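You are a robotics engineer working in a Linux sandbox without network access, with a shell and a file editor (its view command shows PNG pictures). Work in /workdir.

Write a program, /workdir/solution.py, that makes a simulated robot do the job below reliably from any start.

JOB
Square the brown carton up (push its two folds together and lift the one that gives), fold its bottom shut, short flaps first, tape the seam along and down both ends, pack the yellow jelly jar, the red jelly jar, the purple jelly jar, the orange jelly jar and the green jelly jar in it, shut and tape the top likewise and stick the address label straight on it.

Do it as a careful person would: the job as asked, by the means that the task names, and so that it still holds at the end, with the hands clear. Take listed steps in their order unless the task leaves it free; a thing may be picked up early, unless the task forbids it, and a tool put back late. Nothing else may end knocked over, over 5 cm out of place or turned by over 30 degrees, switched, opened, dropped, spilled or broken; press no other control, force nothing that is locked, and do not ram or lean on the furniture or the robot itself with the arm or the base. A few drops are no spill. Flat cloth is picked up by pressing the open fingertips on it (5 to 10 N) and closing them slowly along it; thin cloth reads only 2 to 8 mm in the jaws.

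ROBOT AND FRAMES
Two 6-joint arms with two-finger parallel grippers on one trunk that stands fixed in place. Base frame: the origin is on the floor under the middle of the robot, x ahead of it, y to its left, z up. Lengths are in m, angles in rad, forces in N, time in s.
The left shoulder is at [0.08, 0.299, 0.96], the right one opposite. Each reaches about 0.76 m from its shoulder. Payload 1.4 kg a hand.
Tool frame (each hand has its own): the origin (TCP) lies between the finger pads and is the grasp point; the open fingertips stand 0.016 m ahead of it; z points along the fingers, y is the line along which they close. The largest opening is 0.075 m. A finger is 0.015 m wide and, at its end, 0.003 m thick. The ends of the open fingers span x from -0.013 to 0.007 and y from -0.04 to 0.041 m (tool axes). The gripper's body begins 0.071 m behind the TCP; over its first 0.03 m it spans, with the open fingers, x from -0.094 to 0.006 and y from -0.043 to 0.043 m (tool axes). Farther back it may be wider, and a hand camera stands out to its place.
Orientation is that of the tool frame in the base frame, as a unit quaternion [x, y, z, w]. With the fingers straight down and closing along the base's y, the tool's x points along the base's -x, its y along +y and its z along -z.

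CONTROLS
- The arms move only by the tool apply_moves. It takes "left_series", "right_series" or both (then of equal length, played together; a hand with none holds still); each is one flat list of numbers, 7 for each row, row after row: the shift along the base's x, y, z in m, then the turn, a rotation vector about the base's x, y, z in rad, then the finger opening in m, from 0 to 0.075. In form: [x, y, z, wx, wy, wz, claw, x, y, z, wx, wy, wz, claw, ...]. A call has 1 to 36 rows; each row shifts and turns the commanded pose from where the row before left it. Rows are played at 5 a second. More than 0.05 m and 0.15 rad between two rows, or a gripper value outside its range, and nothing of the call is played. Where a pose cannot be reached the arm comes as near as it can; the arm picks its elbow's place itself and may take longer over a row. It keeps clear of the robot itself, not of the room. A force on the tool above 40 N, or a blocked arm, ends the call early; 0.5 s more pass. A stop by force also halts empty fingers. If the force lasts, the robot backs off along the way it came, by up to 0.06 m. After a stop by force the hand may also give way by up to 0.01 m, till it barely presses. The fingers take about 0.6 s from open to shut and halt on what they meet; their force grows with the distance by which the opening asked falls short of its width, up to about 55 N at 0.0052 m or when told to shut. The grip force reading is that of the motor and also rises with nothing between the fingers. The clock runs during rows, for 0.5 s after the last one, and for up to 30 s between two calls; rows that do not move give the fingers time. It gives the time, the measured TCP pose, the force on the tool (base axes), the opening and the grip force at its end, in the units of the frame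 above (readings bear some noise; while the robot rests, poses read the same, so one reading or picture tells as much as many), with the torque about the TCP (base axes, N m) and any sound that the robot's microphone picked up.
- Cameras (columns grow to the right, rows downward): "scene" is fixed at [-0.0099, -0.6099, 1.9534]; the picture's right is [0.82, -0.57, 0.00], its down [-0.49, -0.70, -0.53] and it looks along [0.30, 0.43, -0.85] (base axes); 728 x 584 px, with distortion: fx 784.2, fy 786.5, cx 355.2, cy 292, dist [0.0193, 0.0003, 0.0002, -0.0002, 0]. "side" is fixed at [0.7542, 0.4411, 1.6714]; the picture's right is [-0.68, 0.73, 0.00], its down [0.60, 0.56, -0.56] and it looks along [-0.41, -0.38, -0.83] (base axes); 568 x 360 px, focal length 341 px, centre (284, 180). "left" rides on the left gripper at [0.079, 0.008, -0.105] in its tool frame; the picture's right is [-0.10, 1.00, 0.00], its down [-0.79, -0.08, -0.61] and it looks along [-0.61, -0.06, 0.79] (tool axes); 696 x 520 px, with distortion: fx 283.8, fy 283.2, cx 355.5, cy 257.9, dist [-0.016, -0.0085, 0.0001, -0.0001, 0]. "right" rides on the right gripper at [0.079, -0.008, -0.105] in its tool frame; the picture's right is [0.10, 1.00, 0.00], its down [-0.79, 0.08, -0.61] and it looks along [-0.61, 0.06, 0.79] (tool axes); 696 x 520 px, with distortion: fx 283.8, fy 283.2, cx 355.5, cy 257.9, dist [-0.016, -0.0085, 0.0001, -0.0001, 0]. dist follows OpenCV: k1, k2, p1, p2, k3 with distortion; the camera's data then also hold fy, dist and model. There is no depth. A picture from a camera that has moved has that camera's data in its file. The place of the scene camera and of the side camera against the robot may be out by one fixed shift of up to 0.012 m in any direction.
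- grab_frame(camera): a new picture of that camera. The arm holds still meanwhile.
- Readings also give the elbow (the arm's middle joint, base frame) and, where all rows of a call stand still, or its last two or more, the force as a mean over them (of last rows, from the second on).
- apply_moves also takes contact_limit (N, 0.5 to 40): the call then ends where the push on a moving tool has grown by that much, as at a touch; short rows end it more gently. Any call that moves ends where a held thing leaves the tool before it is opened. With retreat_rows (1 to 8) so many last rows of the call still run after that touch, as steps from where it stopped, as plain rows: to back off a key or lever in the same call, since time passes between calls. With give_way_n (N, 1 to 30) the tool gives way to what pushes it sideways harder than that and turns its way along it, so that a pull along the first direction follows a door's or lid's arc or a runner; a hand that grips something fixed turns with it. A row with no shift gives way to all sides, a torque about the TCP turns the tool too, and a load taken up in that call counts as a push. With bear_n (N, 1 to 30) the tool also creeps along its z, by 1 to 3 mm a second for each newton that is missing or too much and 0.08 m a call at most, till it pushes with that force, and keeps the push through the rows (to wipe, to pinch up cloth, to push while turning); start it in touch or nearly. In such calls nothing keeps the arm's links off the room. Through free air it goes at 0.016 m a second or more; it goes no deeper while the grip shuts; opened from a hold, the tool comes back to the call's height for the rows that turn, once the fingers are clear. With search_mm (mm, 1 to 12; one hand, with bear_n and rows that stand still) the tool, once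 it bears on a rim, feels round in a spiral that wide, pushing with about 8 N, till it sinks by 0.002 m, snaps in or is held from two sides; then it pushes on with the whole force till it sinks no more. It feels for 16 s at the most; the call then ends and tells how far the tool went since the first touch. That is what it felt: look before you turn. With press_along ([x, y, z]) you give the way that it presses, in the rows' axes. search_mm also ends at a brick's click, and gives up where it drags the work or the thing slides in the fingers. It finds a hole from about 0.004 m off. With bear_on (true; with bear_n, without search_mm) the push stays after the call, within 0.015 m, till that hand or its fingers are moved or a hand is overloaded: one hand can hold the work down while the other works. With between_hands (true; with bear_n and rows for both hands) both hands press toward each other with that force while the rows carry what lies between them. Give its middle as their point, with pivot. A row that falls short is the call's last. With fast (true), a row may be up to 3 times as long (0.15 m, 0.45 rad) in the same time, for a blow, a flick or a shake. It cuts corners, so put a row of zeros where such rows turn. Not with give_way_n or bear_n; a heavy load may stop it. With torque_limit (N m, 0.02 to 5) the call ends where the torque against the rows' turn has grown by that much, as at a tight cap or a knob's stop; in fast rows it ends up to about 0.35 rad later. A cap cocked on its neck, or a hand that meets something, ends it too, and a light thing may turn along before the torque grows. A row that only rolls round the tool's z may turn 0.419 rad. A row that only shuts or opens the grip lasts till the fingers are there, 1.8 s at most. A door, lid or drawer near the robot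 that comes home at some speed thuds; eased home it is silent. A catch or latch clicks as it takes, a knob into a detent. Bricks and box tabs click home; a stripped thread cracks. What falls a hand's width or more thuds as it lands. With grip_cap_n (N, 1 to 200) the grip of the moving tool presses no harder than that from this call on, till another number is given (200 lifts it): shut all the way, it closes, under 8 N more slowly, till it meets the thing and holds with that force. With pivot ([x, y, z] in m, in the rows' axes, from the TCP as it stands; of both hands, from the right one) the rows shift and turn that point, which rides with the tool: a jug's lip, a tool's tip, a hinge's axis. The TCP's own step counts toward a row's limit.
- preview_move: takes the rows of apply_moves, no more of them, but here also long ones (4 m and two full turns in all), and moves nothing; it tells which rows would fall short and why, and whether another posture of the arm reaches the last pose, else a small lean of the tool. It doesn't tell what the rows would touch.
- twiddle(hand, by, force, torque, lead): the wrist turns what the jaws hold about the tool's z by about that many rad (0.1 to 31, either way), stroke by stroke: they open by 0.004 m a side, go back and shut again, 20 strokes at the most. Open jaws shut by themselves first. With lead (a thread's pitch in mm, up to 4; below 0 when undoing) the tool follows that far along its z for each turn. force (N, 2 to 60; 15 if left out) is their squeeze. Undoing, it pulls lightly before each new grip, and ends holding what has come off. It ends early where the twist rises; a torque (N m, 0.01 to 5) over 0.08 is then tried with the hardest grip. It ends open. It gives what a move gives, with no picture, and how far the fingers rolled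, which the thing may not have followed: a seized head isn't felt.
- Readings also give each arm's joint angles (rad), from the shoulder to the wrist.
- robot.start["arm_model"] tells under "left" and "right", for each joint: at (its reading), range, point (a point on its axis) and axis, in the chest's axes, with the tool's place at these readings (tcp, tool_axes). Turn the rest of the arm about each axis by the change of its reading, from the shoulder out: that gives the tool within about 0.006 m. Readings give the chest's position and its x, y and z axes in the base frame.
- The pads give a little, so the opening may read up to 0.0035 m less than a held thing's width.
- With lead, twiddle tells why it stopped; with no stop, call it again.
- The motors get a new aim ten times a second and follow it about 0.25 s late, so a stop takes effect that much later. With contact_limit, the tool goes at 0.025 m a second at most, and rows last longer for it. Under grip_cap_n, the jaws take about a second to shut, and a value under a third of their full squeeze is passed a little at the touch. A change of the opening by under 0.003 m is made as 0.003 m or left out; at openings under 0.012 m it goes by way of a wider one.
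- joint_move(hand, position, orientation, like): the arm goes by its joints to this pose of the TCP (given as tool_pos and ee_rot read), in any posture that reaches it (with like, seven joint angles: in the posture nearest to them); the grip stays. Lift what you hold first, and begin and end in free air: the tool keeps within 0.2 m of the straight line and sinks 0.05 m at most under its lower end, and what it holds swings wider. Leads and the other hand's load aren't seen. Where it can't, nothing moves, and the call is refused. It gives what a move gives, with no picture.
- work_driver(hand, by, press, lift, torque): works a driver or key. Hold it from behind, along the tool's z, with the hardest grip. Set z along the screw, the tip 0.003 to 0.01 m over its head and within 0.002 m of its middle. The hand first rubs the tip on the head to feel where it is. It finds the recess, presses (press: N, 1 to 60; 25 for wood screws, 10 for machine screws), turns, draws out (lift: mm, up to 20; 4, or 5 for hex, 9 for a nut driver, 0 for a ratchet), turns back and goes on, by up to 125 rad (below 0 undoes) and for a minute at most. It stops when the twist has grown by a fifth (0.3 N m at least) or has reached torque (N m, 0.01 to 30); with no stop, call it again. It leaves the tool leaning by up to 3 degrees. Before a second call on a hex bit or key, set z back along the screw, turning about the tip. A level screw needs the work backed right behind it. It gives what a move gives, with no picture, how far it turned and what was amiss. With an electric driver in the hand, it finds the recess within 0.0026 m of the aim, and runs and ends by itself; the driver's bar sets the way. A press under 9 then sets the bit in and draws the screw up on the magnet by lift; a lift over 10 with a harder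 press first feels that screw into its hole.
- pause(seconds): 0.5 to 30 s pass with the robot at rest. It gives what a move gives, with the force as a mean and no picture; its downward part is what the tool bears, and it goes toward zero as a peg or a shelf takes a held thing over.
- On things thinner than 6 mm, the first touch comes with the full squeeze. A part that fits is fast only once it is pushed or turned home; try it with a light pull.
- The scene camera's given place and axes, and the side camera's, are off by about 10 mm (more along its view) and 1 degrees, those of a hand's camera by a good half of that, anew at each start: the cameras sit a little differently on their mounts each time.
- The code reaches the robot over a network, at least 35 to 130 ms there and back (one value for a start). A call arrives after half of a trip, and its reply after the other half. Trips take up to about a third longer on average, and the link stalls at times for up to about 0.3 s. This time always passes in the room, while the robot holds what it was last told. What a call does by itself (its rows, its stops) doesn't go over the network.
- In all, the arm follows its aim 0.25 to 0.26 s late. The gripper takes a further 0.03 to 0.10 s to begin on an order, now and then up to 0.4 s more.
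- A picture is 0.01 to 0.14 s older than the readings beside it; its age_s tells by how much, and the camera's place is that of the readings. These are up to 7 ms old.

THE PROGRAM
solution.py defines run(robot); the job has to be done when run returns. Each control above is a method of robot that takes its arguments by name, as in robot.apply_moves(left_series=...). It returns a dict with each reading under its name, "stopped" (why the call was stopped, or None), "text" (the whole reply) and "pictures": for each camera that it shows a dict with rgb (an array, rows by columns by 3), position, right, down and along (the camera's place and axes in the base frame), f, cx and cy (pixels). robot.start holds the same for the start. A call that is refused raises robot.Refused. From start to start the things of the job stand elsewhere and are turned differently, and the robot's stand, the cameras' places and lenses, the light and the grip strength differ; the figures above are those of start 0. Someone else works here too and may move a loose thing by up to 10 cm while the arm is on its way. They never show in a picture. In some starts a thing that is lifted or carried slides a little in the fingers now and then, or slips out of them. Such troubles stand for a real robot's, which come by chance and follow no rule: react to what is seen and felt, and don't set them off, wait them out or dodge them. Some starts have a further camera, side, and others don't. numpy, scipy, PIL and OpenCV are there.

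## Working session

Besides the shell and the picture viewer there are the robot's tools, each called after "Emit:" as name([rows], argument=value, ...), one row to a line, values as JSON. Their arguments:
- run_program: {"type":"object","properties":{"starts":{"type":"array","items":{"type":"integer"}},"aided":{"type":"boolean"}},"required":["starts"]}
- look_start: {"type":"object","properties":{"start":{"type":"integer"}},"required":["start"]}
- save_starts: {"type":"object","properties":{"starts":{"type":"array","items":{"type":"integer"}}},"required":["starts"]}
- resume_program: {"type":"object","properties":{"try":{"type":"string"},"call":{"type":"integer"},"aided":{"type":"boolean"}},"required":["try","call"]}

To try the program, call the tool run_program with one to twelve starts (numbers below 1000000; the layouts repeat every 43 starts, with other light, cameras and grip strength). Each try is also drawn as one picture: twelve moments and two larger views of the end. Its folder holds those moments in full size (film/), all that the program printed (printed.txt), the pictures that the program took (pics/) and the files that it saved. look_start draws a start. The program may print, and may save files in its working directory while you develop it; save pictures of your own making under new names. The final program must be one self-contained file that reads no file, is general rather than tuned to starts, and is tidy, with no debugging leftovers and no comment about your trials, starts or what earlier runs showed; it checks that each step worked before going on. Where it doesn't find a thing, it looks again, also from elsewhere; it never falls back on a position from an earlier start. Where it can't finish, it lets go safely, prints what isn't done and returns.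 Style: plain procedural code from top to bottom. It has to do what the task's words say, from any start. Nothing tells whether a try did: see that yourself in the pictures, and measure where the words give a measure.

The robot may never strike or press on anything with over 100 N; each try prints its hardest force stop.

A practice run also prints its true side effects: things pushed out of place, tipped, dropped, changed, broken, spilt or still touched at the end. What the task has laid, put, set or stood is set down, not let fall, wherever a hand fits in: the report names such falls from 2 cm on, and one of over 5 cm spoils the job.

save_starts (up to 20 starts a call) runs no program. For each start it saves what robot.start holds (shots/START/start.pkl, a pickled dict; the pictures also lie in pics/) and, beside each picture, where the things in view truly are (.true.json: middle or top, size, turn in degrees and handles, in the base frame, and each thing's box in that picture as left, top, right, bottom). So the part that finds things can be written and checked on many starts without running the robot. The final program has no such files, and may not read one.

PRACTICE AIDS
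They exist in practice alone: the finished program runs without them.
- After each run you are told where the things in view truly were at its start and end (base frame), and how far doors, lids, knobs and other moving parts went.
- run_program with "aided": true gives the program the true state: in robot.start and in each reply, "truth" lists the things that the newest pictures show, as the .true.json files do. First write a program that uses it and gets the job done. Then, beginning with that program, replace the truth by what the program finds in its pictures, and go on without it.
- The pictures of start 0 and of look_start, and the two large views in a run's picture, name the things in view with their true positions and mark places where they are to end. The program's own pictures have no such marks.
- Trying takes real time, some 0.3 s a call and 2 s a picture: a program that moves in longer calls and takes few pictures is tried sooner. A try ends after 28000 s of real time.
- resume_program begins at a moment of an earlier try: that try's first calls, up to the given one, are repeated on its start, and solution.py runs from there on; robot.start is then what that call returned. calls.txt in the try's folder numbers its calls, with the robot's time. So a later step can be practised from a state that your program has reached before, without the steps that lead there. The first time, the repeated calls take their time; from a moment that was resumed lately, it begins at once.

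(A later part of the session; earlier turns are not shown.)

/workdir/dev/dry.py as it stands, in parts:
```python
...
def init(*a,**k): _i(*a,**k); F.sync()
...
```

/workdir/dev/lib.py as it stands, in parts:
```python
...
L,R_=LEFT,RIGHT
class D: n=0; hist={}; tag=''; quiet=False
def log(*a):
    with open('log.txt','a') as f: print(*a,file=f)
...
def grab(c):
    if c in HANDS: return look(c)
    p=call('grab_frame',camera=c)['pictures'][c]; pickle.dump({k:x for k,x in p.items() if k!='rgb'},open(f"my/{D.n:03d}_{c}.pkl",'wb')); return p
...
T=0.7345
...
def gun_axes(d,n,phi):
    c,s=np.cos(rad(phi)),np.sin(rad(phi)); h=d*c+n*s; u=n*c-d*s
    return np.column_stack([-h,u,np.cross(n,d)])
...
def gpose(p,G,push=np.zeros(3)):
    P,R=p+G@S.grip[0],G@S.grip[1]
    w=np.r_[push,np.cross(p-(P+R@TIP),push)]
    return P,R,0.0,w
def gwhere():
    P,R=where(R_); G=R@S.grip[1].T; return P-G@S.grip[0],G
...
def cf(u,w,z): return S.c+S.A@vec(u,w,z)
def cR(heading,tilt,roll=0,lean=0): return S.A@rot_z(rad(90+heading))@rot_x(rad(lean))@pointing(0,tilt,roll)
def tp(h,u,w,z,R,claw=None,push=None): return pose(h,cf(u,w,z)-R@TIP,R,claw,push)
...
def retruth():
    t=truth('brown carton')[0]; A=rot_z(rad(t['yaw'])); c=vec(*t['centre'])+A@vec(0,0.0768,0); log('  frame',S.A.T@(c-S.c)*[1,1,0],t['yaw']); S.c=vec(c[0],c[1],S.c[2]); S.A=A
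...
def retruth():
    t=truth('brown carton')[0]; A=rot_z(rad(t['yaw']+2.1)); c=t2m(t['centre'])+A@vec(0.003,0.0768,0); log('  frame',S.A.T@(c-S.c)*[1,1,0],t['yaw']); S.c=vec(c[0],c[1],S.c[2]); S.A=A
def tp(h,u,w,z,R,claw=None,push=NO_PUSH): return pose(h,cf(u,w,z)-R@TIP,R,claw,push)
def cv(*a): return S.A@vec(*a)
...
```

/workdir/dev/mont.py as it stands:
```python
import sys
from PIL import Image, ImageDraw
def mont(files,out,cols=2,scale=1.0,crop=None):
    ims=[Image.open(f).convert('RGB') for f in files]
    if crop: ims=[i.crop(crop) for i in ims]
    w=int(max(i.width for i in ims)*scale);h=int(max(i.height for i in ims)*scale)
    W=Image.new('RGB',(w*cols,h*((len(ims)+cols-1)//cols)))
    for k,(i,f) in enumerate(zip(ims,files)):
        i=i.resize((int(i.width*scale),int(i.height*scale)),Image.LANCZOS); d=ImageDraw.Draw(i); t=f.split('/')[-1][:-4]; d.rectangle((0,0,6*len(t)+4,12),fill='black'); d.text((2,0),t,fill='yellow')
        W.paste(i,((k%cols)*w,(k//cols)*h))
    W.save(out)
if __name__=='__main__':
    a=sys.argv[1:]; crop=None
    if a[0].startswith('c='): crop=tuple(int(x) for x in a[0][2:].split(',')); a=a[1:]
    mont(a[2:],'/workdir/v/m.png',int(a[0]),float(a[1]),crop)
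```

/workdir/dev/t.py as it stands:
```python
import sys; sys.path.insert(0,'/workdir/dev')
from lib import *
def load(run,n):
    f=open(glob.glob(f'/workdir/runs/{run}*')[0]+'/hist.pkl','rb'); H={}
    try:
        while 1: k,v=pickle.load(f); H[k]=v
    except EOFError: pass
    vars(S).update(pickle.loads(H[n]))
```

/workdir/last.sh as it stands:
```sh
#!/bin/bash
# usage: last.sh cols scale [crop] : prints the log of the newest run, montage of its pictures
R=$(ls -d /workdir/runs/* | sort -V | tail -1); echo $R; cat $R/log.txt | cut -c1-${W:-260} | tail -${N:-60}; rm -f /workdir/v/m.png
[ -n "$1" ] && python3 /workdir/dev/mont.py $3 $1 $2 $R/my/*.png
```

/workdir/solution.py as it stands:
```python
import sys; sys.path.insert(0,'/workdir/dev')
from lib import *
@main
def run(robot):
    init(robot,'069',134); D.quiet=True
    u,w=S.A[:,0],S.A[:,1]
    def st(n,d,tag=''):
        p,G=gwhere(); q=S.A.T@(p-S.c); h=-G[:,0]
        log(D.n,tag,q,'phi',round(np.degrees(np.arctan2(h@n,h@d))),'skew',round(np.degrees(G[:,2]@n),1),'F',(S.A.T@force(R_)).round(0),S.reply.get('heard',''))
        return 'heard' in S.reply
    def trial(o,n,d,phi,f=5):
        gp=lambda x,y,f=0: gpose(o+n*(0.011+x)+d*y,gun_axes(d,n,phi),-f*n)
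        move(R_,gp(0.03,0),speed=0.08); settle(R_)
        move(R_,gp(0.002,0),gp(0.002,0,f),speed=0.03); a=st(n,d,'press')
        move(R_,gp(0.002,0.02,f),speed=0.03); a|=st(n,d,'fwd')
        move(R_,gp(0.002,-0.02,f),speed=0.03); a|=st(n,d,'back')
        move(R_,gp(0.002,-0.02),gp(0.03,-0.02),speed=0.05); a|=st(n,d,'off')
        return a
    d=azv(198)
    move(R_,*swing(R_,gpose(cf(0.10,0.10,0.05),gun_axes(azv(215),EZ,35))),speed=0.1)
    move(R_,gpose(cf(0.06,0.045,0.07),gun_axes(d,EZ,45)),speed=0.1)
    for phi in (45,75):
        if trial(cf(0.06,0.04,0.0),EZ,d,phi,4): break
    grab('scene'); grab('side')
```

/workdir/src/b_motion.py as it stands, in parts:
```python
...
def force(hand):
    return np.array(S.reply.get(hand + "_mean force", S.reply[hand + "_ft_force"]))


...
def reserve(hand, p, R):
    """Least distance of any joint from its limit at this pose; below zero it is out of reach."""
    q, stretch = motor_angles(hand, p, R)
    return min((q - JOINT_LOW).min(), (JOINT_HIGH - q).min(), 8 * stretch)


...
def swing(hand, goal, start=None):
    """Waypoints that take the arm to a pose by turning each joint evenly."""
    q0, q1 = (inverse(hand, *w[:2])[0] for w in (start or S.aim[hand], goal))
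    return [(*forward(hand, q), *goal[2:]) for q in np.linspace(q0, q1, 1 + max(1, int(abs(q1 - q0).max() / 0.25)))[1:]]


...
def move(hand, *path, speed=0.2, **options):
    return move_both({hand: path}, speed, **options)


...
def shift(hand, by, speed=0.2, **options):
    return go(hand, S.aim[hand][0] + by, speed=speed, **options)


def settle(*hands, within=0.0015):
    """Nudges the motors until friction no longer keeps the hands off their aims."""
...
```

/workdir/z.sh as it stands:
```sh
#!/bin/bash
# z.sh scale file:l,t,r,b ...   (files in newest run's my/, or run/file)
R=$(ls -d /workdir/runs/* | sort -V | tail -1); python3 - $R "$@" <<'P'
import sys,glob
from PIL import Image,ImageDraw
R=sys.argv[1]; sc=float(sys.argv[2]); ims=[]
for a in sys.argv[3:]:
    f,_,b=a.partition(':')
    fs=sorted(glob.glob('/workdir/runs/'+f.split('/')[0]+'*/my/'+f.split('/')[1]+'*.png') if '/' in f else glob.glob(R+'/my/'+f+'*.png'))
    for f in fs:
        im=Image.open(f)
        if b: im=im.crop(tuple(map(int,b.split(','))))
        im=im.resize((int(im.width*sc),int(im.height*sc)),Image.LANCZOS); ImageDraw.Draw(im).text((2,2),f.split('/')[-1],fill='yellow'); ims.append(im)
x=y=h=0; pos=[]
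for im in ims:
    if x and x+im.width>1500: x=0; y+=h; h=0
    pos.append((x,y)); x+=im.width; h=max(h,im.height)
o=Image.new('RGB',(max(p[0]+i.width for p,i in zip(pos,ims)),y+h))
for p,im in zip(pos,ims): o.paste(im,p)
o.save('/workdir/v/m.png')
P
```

```bash
cd /workdir; sed -i 's/    move(R_,\*swing(R_,gpose(cf(0.10,0.10,0.05).*/    shift(R_,cv(0,0,0.04)); move(R_,*swing(R_,gpose(cf(0.06,0.045,0.09),gun_axes(d,EZ,45))),speed=0.1)/' solution.py; V=1 python3 dev/dry.py | cut -c1-150
```

```text
142 press [0.06  0.04  0.013] phi 45 skew 0.0 F [-0.  1.  0.] 
143 fwd [0.076 0.028 0.013] phi 45 skew 0.0 F [-0.  1.  0.] 
144 back [0.044 0.052 0.013] phi 45 skew 0.0 F [-0.  1.  0.] 
145 off [0.045 0.051 0.04 ] phi 45 skew -0.1 F [-0.  1.  0.] 
  !reserve right -0.05 [0.23 0.52 0.99 1.59 1.12 1.5 ]
  !reserve right -0.05 [0.23 0.52 0.99 1.59 1.12 1.5 ]
  !reserve right -0.05 [0.23 0.52 0.99 1.59 1.12 1.5 ]
  !reserve right -0.05 [0.23 0.52 0.99 1.59 1.12 1.5 ]
  !reserve right -0.05 [0.23 0.52 0.99 1.59 1.12 1.5 ]
  !reserve right -0.02 [0.23 0.51 1.02 1.56 1.12 1.5 ]
151 press [0.076 0.026 0.013] phi 79 skew -0.4 F [-0.  1.  0.] 
152 fwd [0.092 0.014 0.013] phi 79 skew -0.4 F [-0.  1.  0.] 
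153 back [0.05  0.046 0.013] phi 76 skew -0.2 F [-0.  1.  0.] 
  !reserve right -0.11 [0.23 0.63 0.8  1.65 1.12 1.5 ]
Traceback (most recent call last):
  File "/workdir/dev/lib.py", line 74, in run
    try: f(robot)
         ~^^^^^^^
  File "<string>", line 23, in run
  File "<string>", line 17, in trial
  File "/workdir/src/b_motion.py", line 154, in move
    return move_both({hand: path}, speed, **options)
  File "/workdir/src/b_motion.py", line 150, in move_both
    return play(rows_along(paths, speed), **options)
  File "/workdir/dev/lib.py", line 40, in play
    if reserve(h,*m[:2])<-0.08: raise Trouble('reach')
                                ^^^^^^^^^^^^^^^^^^^^^^
lib.Trouble: reach
```

Emit:
resume_program(try="runs/069_start17", call=134)

```text
start 17: the program ran to its end; ended at 251 s after 21 calls; force stops 0; side effects: pc carton front bottom is still touched; pc gun is still touched; picture: runs/073_start17/film.png
truly, at the start (base frame, m): brown carton middle [0.445, 0.085, 0.742], turned -90.0 degrees; jelly jar middle [0.331, 0.439, 0.772], turned 65.0 degrees; brown carton inside top [0.4, 0.085, 0.818], turned -90.0 degrees; jelly jar middle [0.409, 0.342, 0.772], turned -115.0 degrees; jelly jar middle [0.426, 0.441, 0.772], turned -154.0 degrees; jelly jar middle [0.51, -0.43, 0.772], turned -110.0 degrees; jelly jar middle [0.369, -0.496, 0.772], turned 27.0 degrees; address label middle [0.54, 0.305, 0.815], turned -90.0 degrees; red tape gun middle [0.489, -0.303, 0.769], turned 5.0 degrees; parcel twine middle [0.61, -0.49, 0.778], turned -90.0 degrees; brown carton right bottom flap middle [0.36, -0.1, 0.744], turned to -0.0 degrees (shut 90.0, open 0.0); gift tag box middle [0.57, 0.535, 0.755], turned -82.0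 degrees; brown carton right wall middle [0.445, -0.1, 0.744], turned to 2.0 degrees (shut 90.0, open 0.0); brown carton back bottom flap middle [0.356, -0.065, 0.751], turned to 0.0 degrees (shut 90.0, open 0.0); brown carton back wall middle [0.445, -0.065, 0.751], turned to 178.0 degrees (shut 90.0, open 0.0); label feeder middle [0.566, 0.305, 0.777], turned -90.0 degrees
truly, at the end (base frame, m): brown carton middle [0.376, 0.073, 0.866], turned -114.0 degrees; jelly jar middle [0.331, 0.439, 0.772], turned 65.0 degrees; brown carton inside top [0.446, 0.041, 0.911], turned -114.0 degrees; jelly jar middle [0.409, 0.342, 0.772], turned -115.0 degrees; jelly jar middle [0.426, 0.441, 0.772], turned -154.0 degrees; jelly jar middle [0.51, -0.43, 0.772], turned -110.0 degrees; jelly jar middle [0.369, -0.496, 0.772], turned 27.0 degrees; address label middle [0.54, 0.305, 0.815], turned -90.0 degrees; brown carton left bottom flap middle [0.475, 0.108, 0.913], turned to 90.0 degrees (shut 90.0, open 0.0); brown carton front bottom flap middle [0.41, 0.057, 0.917], turned to 90.3 degrees (shut 90.0, open 0.0); brown carton back bottom flap middle [0.48, 0.023, 0.917], turned to 90.3 degrees (shut 90.0, open 0.0); red tape gun middle [0.432, -0.034, 1.08], turned -7.0 degrees; brown carton left wall middle [0.491, 0.142, 0.866], turned to 88.9 degrees (shut 90.0, open 0.0); brown carton right bottom flap middle [0.416, -0.027, 0.913], turned to 90.0 degrees (shut 90.0, open 0.0); brown carton back wall middle [0.515, 0.007, 0.866], turned to 91.1 degrees (shut 90.0, open 0.0); brown carton right wall middle [0.4, -0.062, 0.866], turned to 88.9 degrees (shut 90.0, open 0.0)
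truly, parts that move: brown carton right bottom flap turns from 90 (shut) to 0 (open) degrees: -0 at the start, -0 to 90 on the way, 90 at the end; brown carton right wall turns from 90 (shut) to 0 (open) degrees: 2 at the start, 2 to 88.9 on the way, 88.9 at the end; brown carton back bottom flap turns from 90 (shut) to 0 (open) degrees: 0 at the start, 0 to 90.3 on the way, 90.3 at the end; brown carton back wall turns from 90 (shut) to 0 (open) degrees: 178 at the start, 91.1 to 178 on the way, 91.1 at the end; brown carton left bottom flap turns from 90 (shut) to 0 (open) degrees: 90 at the start, 90 to 90 on the way, 90 at the end; brown carton front bottom flap turns from 90 (shut) to 0 (open) degrees: 90.3 at the start, 90.3 to 90.3 on the way, 90.3 at the end; brown carton left wall turns from 90 (shut) to 0 (open) degrees: 88.9 at the start, 88.9 to 88.9 on the way, 88.9 at the end; brown carton left top flap turns from 90 (shut) to 0 (open) degrees: -1.3 at the start, -1.3 to -1.3 on the way, -1.3 at the end
```

```bash
cd /workdir; W=150 ./last.sh; ./z.sh 2.5 '*scene:220,200,500,440' '*side:270,110,470,240'
```

```text
/workdir/runs/073_start17
144 press [0.059 0.038 0.016] phi 45 skew -0.6 F [1. 1. 2.] 
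145 fwd [0.069 0.03  0.016] phi 44 skew -0.2 F [-0.  1. -0.] 
146 back [0.054 0.033 0.017] phi 48 skew -2.7 F [11. -4.  2.] 
147 off [0.054 0.042 0.034] phi 48 skew -1.1 F [ 5. -5. -7.] 
  !reserve right -0.05 [0.23 0.52 0.99 1.59 1.12 1.5 ]
  !reserve right -0.05 [0.23 0.52 0.99 1.59 1.12 1.5 ]
  !reserve right -0.05 [0.23 0.52 0.99 1.59 1.12 1.5 ]
  !reserve right -0.05 [0.23 0.52 0.99 1.59 1.12 1.5 ]
  !reserve right -0.05 [0.23 0.52 0.99 1.59 1.12 1.5 ]
  !reserve right -0.02 [0.23 0.51 1.02 1.56 1.12 1.5 ]
153 press [0.055 0.046 0.016] phi 74 skew 0.2 F [ 5. -1.  0.] 
154 fwd [0.056 0.042 0.015] phi 71 skew -0.1 F [-0.  5.  3.] 
155 back [0.053 0.044 0.016] phi 77 skew -0.5 F [12. -4. -0.] 
  !reserve right -0.11 [0.23 0.63 0.8  1.65 1.12 1.5 ]
Traceback (most recent call last):
  File "/workdir/dev/lib.py", line 74, in run
    try: f(robot)
         ~^^^^^^^
  File "solution.py", line 23, in run
    if trial(cf(0.06,0.04,0.0),EZ,d,phi,4): break
       ~~~~~^^^^^^^^^^^^^^^^^^^^^^^^^^^^^^
  File "solution.py", line 17, in trial
    move(R_,gp(0.002,-0.02),gp(0.03,-0.02),speed=0.05); a|=st(n,d,'off')
    ~~~~^^^^^^^^^^^^^^^^^^^^^^^^^^^^^^^^^^^^^^^^^^^^^^
  File "/workdir/src/b_motion.py", line 154, in move
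    return move_both({hand: path}, speed, **options)
  File "/workdir/src/b_motion.py", line 150, in move_both
    return play(rows_along(paths, speed), **options)
  File "/workdir/dev/lib.py", line 40, in play
    if reserve(h,*m[:2])<-0.08: raise Trouble('reach')
                                ^^^^^^^^^^^^^^^^^^^^^^
lib.Trouble: reach
Traceback (most recent call last):
  File "<stdin>", line 15, in <module>
ValueError: max() iterable argument is empty
```

View /workdir/v/m.png

```text
The path /workdir/v/m.png does not exist. Please provide a valid path.
```

```bash
cd /workdir; for r in 027 028 029; do tail -n +5 runs/$r*/solution.py | cut -c1-200; done; grep -h gun runs/029*/log.txt | cut -c1-110 | head -20
```

```text
    init(robot,'026',14)
    S.load[R_]=(4.5,S.grip[1].T@(vec(-0.115,0.04,0)-S.grip[0]))
    d=azv(45); G=gun_axes(d,EZ,100); p0=vec(0.38,-0.13,T+0.011+0.011)
    move(R_,gpose(p0+EZ*0.03,G)); glog()
    camto(L,(0.36,0.10,0.86),(0.42,-0.09,0.75))
    move(R_,gpose(p0,G),speed=0.05); glog()
    move(R_,gpose(p0,G,-EZ*6),speed=0.05); glog(); grab(L)
    move(R_,gpose(p0+d*0.05,G,-EZ*6),speed=0.05); glog(); grab(L)
    move(R_,gpose(p0+d*0.1,G,-EZ*6),speed=0.05); glog(); grab(L); grab('side'); grab('scene'); grab(R_)
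    init(robot,'026',14)
    S.load[R_]=(3.7,S.grip[1].T@(vec(-0.115,0.04,0)-S.grip[0]))
    d=azv(45); p0=vec(0.36,-0.13,T+0.011+0.009)
    move(R_,gpose(p0+EZ*0.03,gun_axes(d,EZ,100)))
    camto(L,(0.42,0.18,0.87),(0.42,-0.09,0.75))
    D.quiet=True
    for phi,f in ((100,16),(125,10),(145,10)):
        G=gun_axes(d,EZ,phi)
        move(R_,gpose(p0+EZ*0.02,G))
        move(R_,gpose(p0,G),gpose(p0,G,-EZ*f),gpose(p0,G,-EZ*f),speed=0.05); glog()
        move(R_,gpose(p0+d*0.07,G,-EZ*f),speed=0.04); glog(); grab(L)
        move(R_,gpose(p0+d*0.07+EZ*0.03,G),speed=0.04); glog(); grab(L)
    init(robot,'026',10)
    S.aim={h:(*S.aim[h][:3],NO_PUSH) for h in HANDS}
    S.load[R_]=(3.7,S.grip[1].T@(vec(-0.115,0.04,0)-S.grip[0]))
    go(L,vec(0.35,0.33,0.95))
    move(R_,gpose(vec(0.58,-0.15,0.88),rot_z(rad(40))),gpose(vec(0.52,-0.02,T+0.08),gun_axes(azv(205),EZ,30)))
    D.quiet=True
    for phi,f,az,p0 in ((30,8,205,(0.50,-0.03)),(60,8,200,(0.50,-0.03)),(45,8,200,(0.48,0.135))):
        d=azv(az); p0=vec(*p0,T+0.011+0.009)
        G=gun_axes(d,EZ,phi)
        move(R_,gpose(p0+EZ*0.03,G))
        camto(L,p0+vec(-0.1,0.24,0.14),p0+d*0.04)
        move(R_,gpose(p0,G),gpose(p0,G,-EZ*f),gpose(p0,G,-EZ*f),speed=0.05); glog()
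        move(R_,gpose(p0+d*0.08,G,-EZ*f),speed=0.04); glog(); grab(L)
        move(R_,gpose(p0+d*0.08+EZ*0.03,G),speed=0.04); glog(); grab(L)
        go(L,vec(0.35,0.33,0.95))
  gun  [ 0.503 -0.027  0.758] ga [ 0.79  0.37 -0.49] F [ 0.9 -0.1  4.5] M [0.38, -0.96, -0.08] []
  gun  [ 0.435 -0.059  0.758] ga [ 0.8   0.37 -0.48] F [0.9 0.8 3. ] M [0.52, -1.01, -0.05] []
  gun  [ 0.422 -0.063  0.775] ga [ 0.77  0.37 -0.52] F [-1.6  0.5 -4.6] M [-0.29, 0.32, 0.03] []
  gun  [ 0.502 -0.031  0.759] ga [ 0.47  0.17 -0.87] F [-2.1 -0.4  5.9] M [0.04, -0.36, -0.07] []
  gun  [ 0.438 -0.052  0.758] ga [ 0.5   0.18 -0.85] F [1.9 0.1 4. ] M [0.26, -0.6, -0.06] []
  gun  [ 0.42  -0.058  0.778] ga [ 0.46  0.16 -0.87] F [-1.  -0.1 -5.1] M [-0.11, 0.18, 0.05] []
  gun  [0.478 0.134 0.754] ga [ 0.66  0.23 -0.72] F [ 0.  -0.4  3.5] M [0.17, -0.69, 0.01] []
  gun  [0.416 0.106 0.756] ga [ 0.69  0.23 -0.69] F [2.1 0.8 3.5] M [0.21, -0.85, -0.01] []
  gun  [0.404 0.104 0.778] ga [ 0.66  0.23 -0.72] F [-0.4  0.1 -7.2] M [-0.11, 0.24, 0.06] []
```

```bash
cd /workdir; cat >> dev/lib.py <<'E'
def gst(n,d,tag=''):
    p,G=gwhere(); q=S.A.T@(p-S.c); h=-G[:,0]
    log(D.n,tag,q,'phi',round(np.degrees(np.arctan2(h@n,h@d))),'skew',round(np.degrees(G[:,2]@n),1),'F',(S.A.T@force(R_)).round(0),S.reply.get('heard',''))
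    return 'heard' in S.reply
E
cat > solution.py <<'E'
import sys; sys.path.insert(0,'/workdir/dev')
from lib import *
@main
def run(robot):
    init(robot,'066',131); D.quiet=True
    u,w=S.A[:,0],S.A[:,1]
    gp=lambda x,z,phi,f=0: gpose(cf(x,0,z),gun_axes(EZ,u,phi),-f*u)
    move(R_,gp(0.10,0.06,38),gp(0.145,0.05,42),gp(0.145,-0.04,42),speed=0.06); gst(u,EZ)
    for phi in (42,33,25,17):
        move(R_,gp(0.145,-0.04,phi),speed=0.05); settle(R_)
        move(R_,gp(0.126,-0.04,phi),gp(0.126,-0.04,phi,4),speed=0.03); a=gst(u,EZ,'press')
        move(R_,gp(0.126,-0.025,phi,4),speed=0.03); a|=gst(u,EZ,'fwd')
        move(R_,gp(0.126,-0.012,phi,4),speed=0.03); a|=gst(u,EZ,'fwd')
        move(R_,gp(0.126,-0.012,phi),gp(0.145,-0.012,phi),speed=0.05); a|=gst(u,EZ,'off')
        if a: break
    grab('scene')
E
python3 dev/dry.py
```

```text
  !reserve right -0.08 [ 1.33 -0.24  2.17  1.62 -1.27 -0.39]
  !reserve right -0.08 [ 1.33 -0.24  2.17  1.62 -1.27 -0.39]
Traceback (most recent call last):
  File "/workdir/dev/lib.py", line 74, in run
    try: f(robot)
         ~^^^^^^^
  File "<string>", line 8, in run
  File "/workdir/src/b_motion.py", line 154, in move
    return move_both({hand: path}, speed, **options)
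  File "/workdir/src/b_motion.py", line 150, in move_both
    return play(rows_along(paths, speed), **options)
  File "/workdir/dev/lib.py", line 40, in play
    if reserve(h,*m[:2])<-0.08: raise Trouble('reach')
                                ^^^^^^^^^^^^^^^^^^^^^^
lib.Trouble: reach


dry: calls 131 time 0
```

Emit:
resume_program(try="runs/066_start17", call=131)

```text
start 17: the program ran to its end; ended at 207 s after 0 calls; force stops 0; side effects: pc carton front bottom is still touched; pc gun is still touched; picture: runs/074_start17/film.png
truly, at the start (base frame, m): brown carton middle [0.445, 0.085, 0.742], turned -90.0 degrees; jelly jar middle [0.331, 0.439, 0.772], turned 65.0 degrees; brown carton inside top [0.4, 0.085, 0.818], turned -90.0 degrees; jelly jar middle [0.409, 0.342, 0.772], turned -115.0 degrees; jelly jar middle [0.426, 0.441, 0.772], turned -154.0 degrees; jelly jar middle [0.51, -0.43, 0.772], turned -110.0 degrees; jelly jar middle [0.369, -0.496, 0.772], turned 27.0 degrees; address label middle [0.54, 0.305, 0.815], turned -90.0 degrees; red tape gun middle [0.489, -0.303, 0.769], turned 5.0 degrees; parcel twine middle [0.61, -0.49, 0.778], turned -90.0 degrees; brown carton right bottom flap middle [0.36, -0.1, 0.744], turned to -0.0 degrees (shut 90.0, open 0.0); gift tag box middle [0.57, 0.535, 0.755], turned -82.0 degrees; brown carton right wall middle [0.445, -0.1, 0.744], turned to 2.0 degrees (shut 90.0, open 0.0); brown carton back bottom flap middle [0.356, -0.065, 0.751], turned to 0.0 degrees (shut 90.0, open 0.0); brown carton back wall middle [0.445, -0.065, 0.751], turned to 178.0 degrees (shut 90.0, open 0.0); label feeder middle [0.566, 0.305, 0.777], turned -90.0 degrees
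truly, at the end (base frame, m): brown carton middle [0.363, 0.08, 0.866], turned -130.0 degrees; jelly jar middle [0.331, 0.439, 0.772], turned 65.0 degrees; brown carton inside top [0.422, 0.031, 0.911], turned -130.0 degrees; jelly jar middle [0.409, 0.342, 0.772], turned -115.0 degrees; jelly jar middle [0.426, 0.441, 0.772], turned -154.0 degrees; jelly jar middle [0.51, -0.43, 0.772], turned -110.0 degrees; jelly jar middle [0.369, -0.496, 0.772], turned 27.0 degrees; address label middle [0.54, 0.305, 0.815], turned -90.0 degrees; brown carton left bottom flap middle [0.468, 0.087, 0.913], turned to 90.0 degrees (shut 90.0, open 0.0); brown carton front bottom flap middle [0.392, 0.056, 0.917], turned to 90.3 degrees (shut 90.0, open 0.0); brown carton back bottom flap middle [0.45, 0.005, 0.917], turned to 89.9 degrees (shut 90.0, open 0.0); red tape gun middle [0.337, -0.077, 1.065], turned 50.0 degrees; brown carton left wall middle [0.492, 0.116, 0.866], turned to 88.9 degrees (shut 90.0, open 0.0); brown carton back wall middle [0.48, -0.02, 0.866], turned to 91.1 degrees (shut 90.0, open 0.0); brown carton right bottom flap middle [0.375, -0.027, 0.913], turned to 90.0 degrees (shut 90.0, open 0.0); brown carton left top flap middle [0.493, 0.117, 0.782], turned to -1.3 degrees (shut 90.0, open 0.0)
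truly, parts that move: brown carton right bottom flap turns from 90 (shut) to 0 (open) degrees: -0 at the start, -0 to 90 on the way, 90 at the end; brown carton right wall turns from 90 (shut) to 0 (open) degrees: 2 at the start, 2 to 2 on the way, 2 at the end; brown carton back bottom flap turns from 90 (shut) to 0 (open) degrees: 0 at the start, 0 to 89.9 on the way, 89.9 at the end; brown carton back wall turns from 90 (shut) to 0 (open) degrees: 178 at the start, 91.1 to 178 on the way, 91.1 at the end; brown carton left bottom flap turns from 90 (shut) to 0 (open) degrees: 90 at the start, 90 to 90 on the way, 90 at the end; brown carton front bottom flap turns from 90 (shut) to 0 (open) degrees: 90.3 at the start, 90.3 to 90.3 on the way, 90.3 at the end; brown carton left wall turns from 90 (shut) to 0 (open) degrees: 88.9 at the start, 88.9 to 88.9 on the way, 88.9 at the end; brown carton left top flap turns from 90 (shut) to 0 (open) degrees: -1.3 at the start, -1.3 to -1.3 on the way, -1.3 at the end
```

```bash
cd /workdir; W=150 ./last.sh; ./z.sh 2.5 '*scene:240,220,440,400'
```

```text
/workdir/runs/074_start17
  !reserve right -0.08 [ 1.33 -0.24  2.17  1.62 -1.27 -0.39]
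Traceback (most recent call last):
  File "/workdir/dev/lib.py", line 74, in run
    try: f(robot)
         ~^^^^^^^
  File "solution.py", line 8, in run
    move(R_,gp(0.10,0.06,38),gp(0.145,0.05,42),gp(0.145,-0.04,42),speed=0.06); gst(u,EZ)
    ~~~~^^^^^^^^^^^^^^^^^^^^^^^^^^^^^^^^^^^^^^^^^^^^^^^^^^^^^^^^^^^^^^^^^^^^^
  File "/workdir/src/b_motion.py", line 154, in move
    return move_both({hand: path}, speed, **options)
  File "/workdir/src/b_motion.py", line 150, in move_both
    return play(rows_along(paths, speed), **options)
  File "/workdir/dev/lib.py", line 40, in play
    if reserve(h,*m[:2])<-0.08: raise Trouble('reach')
                                ^^^^^^^^^^^^^^^^^^^^^^
lib.Trouble: reach
Traceback (most recent call last):
  File "<stdin>", line 15, in <module>
ValueError: max() iterable argument is empty
```

View /workdir/v/m.png

```text
The path /workdir/v/m.png does not exist. Please provide a valid path.
```

```bash
cd /workdir; sed -i 's/gp(0.10,0.06,38),gp(0.145,0.05,42),gp(0.145,-0.04,42)/gp(0.08,0.04,40),gp(0.142,0.03,42),gp(0.142,-0.04,42)/' solution.py; python3 dev/dry.py
```

```text
  !reserve right -0.04 [ 1.19  0.11  1.83  1.57 -1.17 -0.86]
  !reserve right -0.07 [ 1.21  0.06  1.89  1.6  -1.17 -0.82]
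dry: calls 155 time 31
```

Emit:
resume_program(try="runs/066_start17", call=131)

```text
start 17: the program ran to its end; ended at 230 s after 16 calls; force stops 0; side effects: pc carton front bottom is still touched; pc gun is still touched; picture: runs/075_start17/film.png
truly, at the start (base frame, m): brown carton middle [0.445, 0.085, 0.742], turned -90.0 degrees; jelly jar middle [0.331, 0.439, 0.772], turned 65.0 degrees; brown carton inside top [0.4, 0.085, 0.818], turned -90.0 degrees; jelly jar middle [0.409, 0.342, 0.772], turned -115.0 degrees; jelly jar middle [0.426, 0.441, 0.772], turned -154.0 degrees; jelly jar middle [0.51, -0.43, 0.772], turned -110.0 degrees; jelly jar middle [0.369, -0.496, 0.772], turned 27.0 degrees; address label middle [0.54, 0.305, 0.815], turned -90.0 degrees; red tape gun middle [0.489, -0.303, 0.769], turned 5.0 degrees; parcel twine middle [0.61, -0.49, 0.778], turned -90.0 degrees; brown carton right bottom flap middle [0.36, -0.1, 0.744], turned to -0.0 degrees (shut 90.0, open 0.0); gift tag box middle [0.57, 0.535, 0.755], turned -82.0 degrees; brown carton right wall middle [0.445, -0.1, 0.744], turned to 2.0 degrees (shut 90.0, open 0.0); brown carton back bottom flap middle [0.356, -0.065, 0.751], turned to 0.0 degrees (shut 90.0, open 0.0); brown carton back wall middle [0.445, -0.065, 0.751], turned to 178.0 degrees (shut 90.0, open 0.0); label feeder middle [0.566, 0.305, 0.777], turned -90.0 degrees
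truly, at the end (base frame, m): brown carton middle [0.365, 0.08, 0.866], turned -127.0 degrees; jelly jar middle [0.331, 0.439, 0.772], turned 65.0 degrees; brown carton inside top [0.427, 0.034, 0.911], turned -127.0 degrees; jelly jar middle [0.409, 0.342, 0.772], turned -115.0 degrees; jelly jar middle [0.426, 0.441, 0.772], turned -154.0 degrees; jelly jar middle [0.51, -0.43, 0.772], turned -110.0 degrees; jelly jar middle [0.369, -0.496, 0.772], turned 27.0 degrees; address label middle [0.54, 0.305, 0.815], turned -90.0 degrees; brown carton left bottom flap middle [0.469, 0.093, 0.913], turned to 90.0 degrees (shut 90.0, open 0.0); brown carton front bottom flap middle [0.396, 0.057, 0.917], turned to 90.3 degrees (shut 90.0, open 0.0); brown carton back bottom flap middle [0.456, 0.009, 0.917], turned to 89.8 degrees (shut 90.0, open 0.0); red tape gun middle [0.265, -0.173, 0.994], turned 48.0 degrees; brown carton left wall middle [0.493, 0.123, 0.866], turned to 88.9 degrees (shut 90.0, open 0.0); brown carton back wall middle [0.487, -0.014, 0.866], turned to 91.1 degrees (shut 90.0, open 0.0); brown carton right bottom flap middle [0.382, -0.026, 0.913], turned to 90.0 degrees (shut 90.0, open 0.0); brown carton left top flap middle [0.493, 0.123, 0.782], turned to -1.3 degrees (shut 90.0, open 0.0)
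truly, parts that move: brown carton right bottom flap turns from 90 (shut) to 0 (open) degrees: -0 at the start, -0 to 90 on the way, 90 at the end; brown carton right wall turns from 90 (shut) to 0 (open) degrees: 2 at the start, 2 to 2 on the way, 2 at the end; brown carton back bottom flap turns from 90 (shut) to 0 (open) degrees: 0 at the start, 0 to 89.9 on the way, 89.8 at the end; brown carton back wall turns from 90 (shut) to 0 (open) degrees: 178 at the start, 91.1 to 178 on the way, 91.1 at the end; brown carton left bottom flap turns from 90 (shut) to 0 (open) degrees: 90 at the start, 90 to 90 on the way, 90 at the end; brown carton front bottom flap turns from 90 (shut) to 0 (open) degrees: 90.3 at the start, 90.3 to 90.3 on the way, 90.3 at the end; brown carton left wall turns from 90 (shut) to 0 (open) degrees: 88.9 at the start, 88.9 to 88.9 on the way, 88.9 at the end; brown carton left top flap turns from 90 (shut) to 0 (open) degrees: -1.3 at the start, -1.3 to -1.3 on the way, -1.3 at the end
```

```bash
cd /workdir; W=150 ./last.sh; ./z.sh 2.5 '*scene:240,220,440,400'
```

```text
/workdir/runs/075_start17
132  [ 0.148  0.004 -0.036] phi 40 skew 0.6 F [-0.  0. -4.] 
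136 press [ 0.127 -0.009 -0.048] phi 41 skew 1.2 F [ 4.  3. -6.] 
137 fwd [ 0.125 -0.008 -0.032] phi 42 skew 0.4 F [ 3. -0. -6.] 
138 fwd [ 0.108 -0.009  0.001] phi 47 skew 0.2 F [-0.  0. -4.] 
139 off [ 0.13  -0.005 -0.006] phi 46 skew -0.2 F [-4.  2. -4.] 
143 press [ 0.125 -0.005 -0.046] phi 33 skew 0.3 F [ 5.  2. -5.] 
144 fwd [ 0.125 -0.004 -0.033] phi 33 skew -0.1 F [ 5.  0. -5.] 
145 fwd [ 0.116 -0.01  -0.023] phi 35 skew -0.3 F [ 6.  5. -8.] rip
146 off [ 0.127 -0.005 -0.009] phi 37 skew -0.6 F [-3.  2. -5.] 
```

View /workdir/v/m.png

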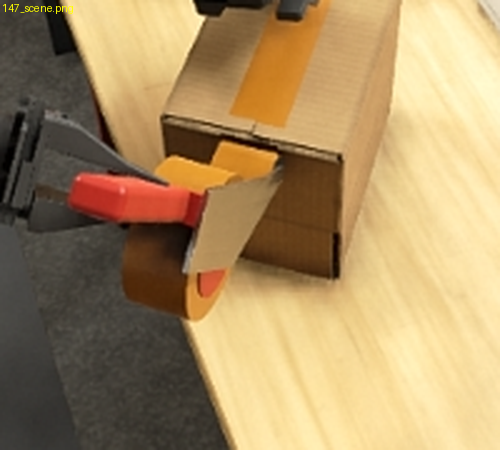

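```bash
cd /workdir
cat > solution.py <<'E'
import sys; sys.path.insert(0,'/workdir/dev')
from lib import *
@main
def run(robot):
    init(robot,'065',128); D.quiet=True
    u,w=S.A[:,0],S.A[:,1]
    move(R_,gpose(cf(0.1,0.15,0.05),gun_axes(-u,EZ,128)))
    R=cR(-70,35,0)
    move(L,*swing(L,tp(L,-0.09,-0.14,-0.02,R,0.0)),tp(L,-0.09,-0.11,-0.12,R,0.0))
    move(L,tp(L,-0.09,-0.08,-0.12,R),tp(L,-0.08,-0.03,-0.12,R),tp(L,-0.06,0.012,-0.12,R),speed=0.04)
    move(L,tp(L,-0.09,-0.06,-0.12,R),tp(L,-0.11,-0.09,0.03,R),speed=0.1)
    grab('scene'); D.quiet=False; shift(L,EZ*0.01); retruth(); log(S.c)
E
python3 dev/dry.py
```

```text
#134 [11] L[0.424 0.196 0.963] e[0 0 -1] r0 F[0 0 1] o0 g0 
Traceback (most recent call last):
  File "/workdir/dev/lib.py", line 74, in run
    try: f(robot)
         ~^^^^^^^
  File "<string>", line 12, in run
  File "/workdir/dev/lib.py", line 123, in retruth
    t=truth('brown carton')[0]; A=rot_z(rad(t['yaw']+2.1)); c=t2m(t['centre'])+A@vec(0.003,0.0768,0); log('  frame',S.A.T@(c-S.c)*[1,1,0],t['yaw']); S.c=vec(c[0],c[1],S.c[2]); S.A=A
      ~~~~~~~~~~~~~~~~~~~~~^^^
IndexError: list index out of range


dry: calls 134 time 11
```

Emit:
resume_program(try="runs/065_start17", call=128, aided=true)

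```text
start 17: the program ran to its end; ended at 214 s after 6 calls; force stops 0; side effects: pc gun is still touched; picture: runs/076_start17/film.png
truly, at the start (base frame, m): brown carton middle [0.445, 0.085, 0.742], turned -90.0 degrees; jelly jar middle [0.331, 0.439, 0.772], turned 65.0 degrees; brown carton inside top [0.4, 0.085, 0.818], turned -90.0 degrees; jelly jar middle [0.409, 0.342, 0.772], turned -115.0 degrees; jelly jar middle [0.426, 0.441, 0.772], turned -154.0 degrees; jelly jar middle [0.51, -0.43, 0.772], turned -110.0 degrees; jelly jar middle [0.369, -0.496, 0.772], turned 27.0 degrees; address label middle [0.54, 0.305, 0.815], turned -90.0 degrees; red tape gun middle [0.489, -0.303, 0.769], turned 5.0 degrees; parcel twine middle [0.61, -0.49, 0.778], turned -90.0 degrees; brown carton right bottom flap middle [0.36, -0.1, 0.744], turned to -0.0 degrees (shut 90.0, open 0.0); gift tag box middle [0.57, 0.535, 0.755], turned -82.0 degrees; brown carton right wall middle [0.445, -0.1, 0.744], turned to 2.0 degrees (shut 90.0, open 0.0); brown carton back bottom flap middle [0.356, -0.065, 0.751], turned to 0.0 degrees (shut 90.0, open 0.0); brown carton back wall middle [0.445, -0.065, 0.751], turned to 178.0 degrees (shut 90.0, open 0.0); label feeder middle [0.566, 0.305, 0.777], turned -90.0 degrees
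truly, at the end (base frame, m): brown carton middle [0.436, 0.014, 0.866], turned -159.0 degrees; jelly jar middle [0.331, 0.439, 0.772], turned 65.0 degrees; brown carton inside top [0.464, -0.058, 0.911], turned -159.0 degrees; jelly jar middle [0.409, 0.342, 0.772], turned -115.0 degrees; jelly jar middle [0.426, 0.441, 0.772], turned -154.0 degrees; jelly jar middle [0.51, -0.43, 0.772], turned -110.0 degrees; jelly jar middle [0.369, -0.496, 0.772], turned 27.0 degrees; address label middle [0.54, 0.305, 0.815], turned -90.0 degrees; red tape gun middle [0.393, -0.247, 1.038], turned 51.0 degrees; brown carton front bottom flap middle [0.45, -0.022, 0.917], turned to 90.3 degrees (shut 90.0, open 0.0); brown carton left bottom flap middle [0.531, -0.031, 0.913], turned to 90.0 degrees (shut 90.0, open 0.0); brown carton front top flap middle [0.436, 0.014, 0.778], turned to -0.1 degrees (shut 90.0, open 0.0); brown carton right bottom flap middle [0.394, -0.086, 0.913], turned to 90.0 degrees (shut 90.0, open 0.0); brown carton left wall middle [0.567, -0.017, 0.866], turned to 88.9 degrees (shut 90.0, open 0.0); brown carton back bottom flap middle [0.476, -0.095, 0.917], turned to 89.9 degrees (shut 90.0, open 0.0); label feeder middle [0.566, 0.305, 0.777], turned -90.0 degrees
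truly, parts that move: brown carton right bottom flap turns from 90 (shut) to 0 (open) degrees: -0 at the start, -0 to 90 on the way, 90 at the end; brown carton right wall turns from 90 (shut) to 0 (open) degrees: 2 at the start, 2 to 2 on the way, 2 at the end; brown carton back bottom flap turns from 90 (shut) to 0 (open) degrees: 0 at the start, 0 to 89.9 on the way, 89.9 at the end; brown carton back wall turns from 90 (shut) to 0 (open) degrees: 178 at the start, 91.1 to 178 on the way, 91.1 at the end; brown carton left wall turns from 90 (shut) to 0 (open) degrees: 88.9 at the start, 88.9 to 88.9 on the way, 88.9 at the end; brown carton front bottom flap turns from 90 (shut) to 0 (open) degrees: 90.3 at the start, 90.3 to 90.3 on the way, 90.3 at the end; brown carton left bottom flap turns from 90 (shut) to 0 (open) degrees: 90 at the start, 90 to 90 on the way, 90 at the end; brown carton left top flap turns from 90 (shut) to 0 (open) degrees: -1.3 at the start, -1.3 to -1.3 on the way, -1.3 at the end
```

```bash
cd /workdir; W=150 ./last.sh; ./z.sh 2 '*scene:220,200,500,440'
```

```text
/workdir/runs/076_start17
#134 [214] L[0.423 0.194 0.959] e[-1 -2 -5] r1 F[0 0 0] o0 g42 C[0.436 0.014 0.866] y-159 t90 bb:90 fb:90 ft:-0 lb:90 lw:89 rb:90
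  frame [ 0.047  0.086 -0.   ] -159.0
[ 0.472 -0.044  0.911]
```

View /workdir/v/m.png

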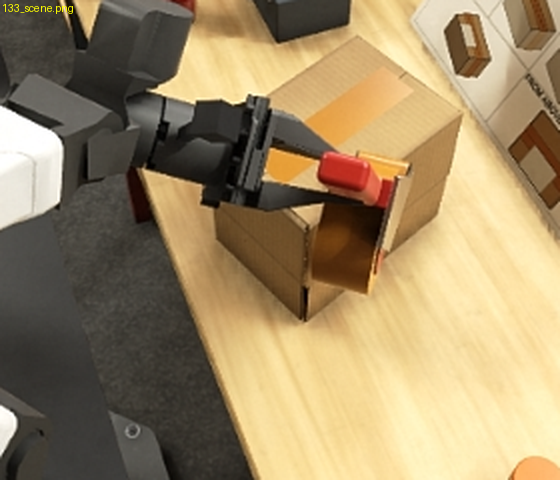

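```bash
cd /workdir; python3 - <<'E'
import sys; sys.path.insert(0,'/workdir/dev')
from t import *
load('076',134); u=S.A[:,0]
for x,z in ((-0.02,0.05),(-0.02,0.012),(0.06,0.012),(0.12,0.012),(0.125,-0.05)):
  print(x,z,[(phi,float(round(reserve(R_,*gpose(cf(x,0,z),gun_axes(u,EZ,phi))[:2]),2))) for phi in (20,30,40,50,60,70,80,90)],gpose(cf(x,0,z),gun_axes(u,EZ,45))[0])
E
```

```text
-0.02 0.05 [(20, 0.16), (30, 0.22), (40, 0.27), (50, 0.08), (60, -0.26), (70, -0.62), (80, -0.7), (90, -0.88)] [ 0.379 -0.086  1.128]
-0.02 0.012 [(20, 0.16), (30, 0.22), (40, 0.27), (50, 0.24), (60, -0.07), (70, -0.56), (80, -0.64), (90, -0.74)] [ 0.379 -0.086  1.09 ]
0.06 0.012 [(20, 0.14), (30, 0.2), (40, 0.26), (50, 0.11), (60, -0.06), (70, -0.26), (80, -0.55), (90, -0.83)] [ 0.305 -0.117  1.09 ]
0.12 0.012 [(20, -0.14), (30, -0.07), (40, -0.04), (50, -0.07), (60, -0.15), (70, -0.27), (80, -0.42), (90, -0.63)] [ 0.25  -0.141  1.09 ]
0.125 -0.05 [(20, 0.13), (30, 0.18), (40, 0.2), (50, 0.16), (60, 0.08), (70, -0.03), (80, -0.17), (90, -0.35)] [ 0.246 -0.143  1.028]
```

```bash
cd /workdir; cat > solution.py <<'E'
import sys; sys.path.insert(0,'/workdir/dev')
from lib import *
@main
def run(robot):
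    init(robot,'076',134); D.quiet=True
    u,w=S.A[:,0],S.A[:,1]
    gp=lambda x,z,phi,fu=0,fz=0: gpose(cf(x,0,z),gun_axes(u,EZ,phi),-fu*u-fz*EZ)
    move(R_,*swing(R_,gp(0.03,0.05,45)),speed=0.1)
    R=cR(0,20,-90)
    move(L,*swing(L,tp(L,-0.085,-0.03,0.06,R,0.04)),tp(L,-0.085,0,0.03,R,0.04))
    move(L,tp(L,-0.085,0,0.006,R),tp(L,-0.085,0,0.004,R,0.04,cv(0,0,-12)),speed=0.05)
    move(R_,gp(0.0,0.03,52),speed=0.05); settle(R_)
    move(R_,gp(0,0.013,52),gp(0,0.013,52,0,4),speed=0.03); gst(EZ,u,'press')
    for x,phi in ((0.03,52),(0.06,45),(0.085,40),(0.105,33)):
        move(R_,gp(x,0.013,phi,0,4),speed=0.03); gst(EZ,u,'fwd')
    move(R_,gp(0.12,0.011,30),gp(0.13,0,30),gp(0.13,-0.012,30),speed=0.03); gst(EZ,u,'over'); grab('scene')
    move(R_,gp(0.124,-0.015,30,3),speed=0.03); gst(EZ,u,'wall')
    for z in (-0.03,-0.045):
        move(R_,gp(0.124,z,30,3),speed=0.03); gst(EZ,u,'down')
    for phi in (40,48):
        move(R_,gp(0.124,-0.045,phi,3),speed=0.03); gst(EZ,u,'tilt')
    move(R_,gp(0.124,-0.045,45),gp(0.15,-0.045,40),speed=0.03); gst(EZ,u,'off')
    move(R_,gp(0.14,0.02,40),gp(0.03,0.06,40),speed=0.06); gst(EZ,u,'away')
    grab('scene')
E
python3 dev/dry.py
```

```text
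  !reserve left -0.09 [-0.55  0.85  0.61  1.38 -0.24  2.15]
  !reserve left -0.09 [-0.55  0.85  0.61  1.38 -0.24  2.15]
Traceback (most recent call last):
  File "/workdir/dev/lib.py", line 74, in run
    try: f(robot)
         ~^^^^^^^
  File "<string>", line 10, in run
  File "/workdir/src/b_motion.py", line 154, in move
    return move_both({hand: path}, speed, **options)
  File "/workdir/src/b_motion.py", line 150, in move_both
    return play(rows_along(paths, speed), **options)
  File "/workdir/dev/lib.py", line 40, in play
    if reserve(h,*m[:2])<-0.08: raise Trouble('reach')
                                ^^^^^^^^^^^^^^^^^^^^^^
lib.Trouble: reach


dry: calls 136 time 9
```

```bash
cd /workdir; sed -i 's/R=cR(0,20,-90)/R=cR(0,20,90)/' solution.py; python3 dev/dry.py
```

```text
  !reserve left -0.39 [-0.45  1.15  0.23  1.48 -0.27 -0.9 ]
  !reserve left -0.39 [-0.45  1.15  0.23  1.48 -0.27 -0.9 ]
Traceback (most recent call last):
  File "/workdir/dev/lib.py", line 74, in run
    try: f(robot)
         ~^^^^^^^
  File "<string>", line 10, in run
  File "/workdir/src/b_motion.py", line 154, in move
    return move_both({hand: path}, speed, **options)
  File "/workdir/src/b_motion.py", line 150, in move_both
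    return play(rows_along(paths, speed), **options)
  File "/workdir/dev/lib.py", line 40, in play
    if reserve(h,*m[:2])<-0.08: raise Trouble('reach')
                                ^^^^^^^^^^^^^^^^^^^^^^
lib.Trouble: reach


dry: calls 136 time 9
```

```bash
cd /workdir; sed -i 's/R=cR(0,20,90)/R=cR(0,35,90)/' solution.py; python3 dev/dry.py
```

```text
  !reserve right -0.08 [-0.16 -0.07  2.31  1.62  1.28 -0.09]
hi 52 skew -0.1 F [-1.  0.  0.] 
143 fwd [ 0.031 -0.001  0.013] phi 52 skew -0.2 F [-1.  0.  0.] 
144 fwd [ 0.061 -0.001  0.013] phi 45 skew -0.2 F [-1.  0.  0.] 
145 fwd [ 0.086 -0.001  0.013] phi 40 skew -0.2 F [-1.  0.  0.] 
146 fwd [ 0.106 -0.001  0.013] phi 33 skew -0.2 F [-1.  0.  0.] 
  !reserve right -0.08 [-0.16 -0.07  2.31  1.62  1.28 -0.09]
Traceback (most recent call last):
  File "/workdir/dev/lib.py", line 74, in run
    try: f(robot)
         ~^^^^^^^
  File "<string>", line 16, in run
  File "/workdir/src/b_motion.py", line 154, in move
    return move_both({hand: path}, speed, **options)
  File "/workdir/src/b_motion.py", line 150, in move_both
    return play(rows_along(paths, speed), **options)
  File "/workdir/dev/lib.py", line 40, in play
    if reserve(h,*m[:2])<-0.08: raise Trouble('reach')
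                                ^^^^^^^^^^^^^^^^^^^^^^
lib.Trouble: reach


dry: calls 146 time 29
```

```bash
cd /workdir; sed -i 's/gp(0.12,0.011,30),gp(0.13,0,30),gp(0.13,-0.012,30)/gp(0.117,0.011,36),gp(0.127,-0.002,35),gp(0.128,-0.015,32)/; s/gp(0.14,0.02,40),gp(0.03,0.06,40)/gp(0.135,-0.02,40),gp(0.125,0.0,40),gp(0.11,0.02,40),gp(0.03,0.06,40)/; s/gp(0.15,-0.045,40)/gp(0.14,-0.045,40)/' solution.py; python3 dev/dry.py
```

```text
  !reserve right -0.03 [-0.12 -0.08  2.23  1.57  1.27  0.13]
  !reserve right -0.02 [-0.06 -0.06  2.05  1.56  1.26  0.4 ]
dry: calls 156 time 44
```

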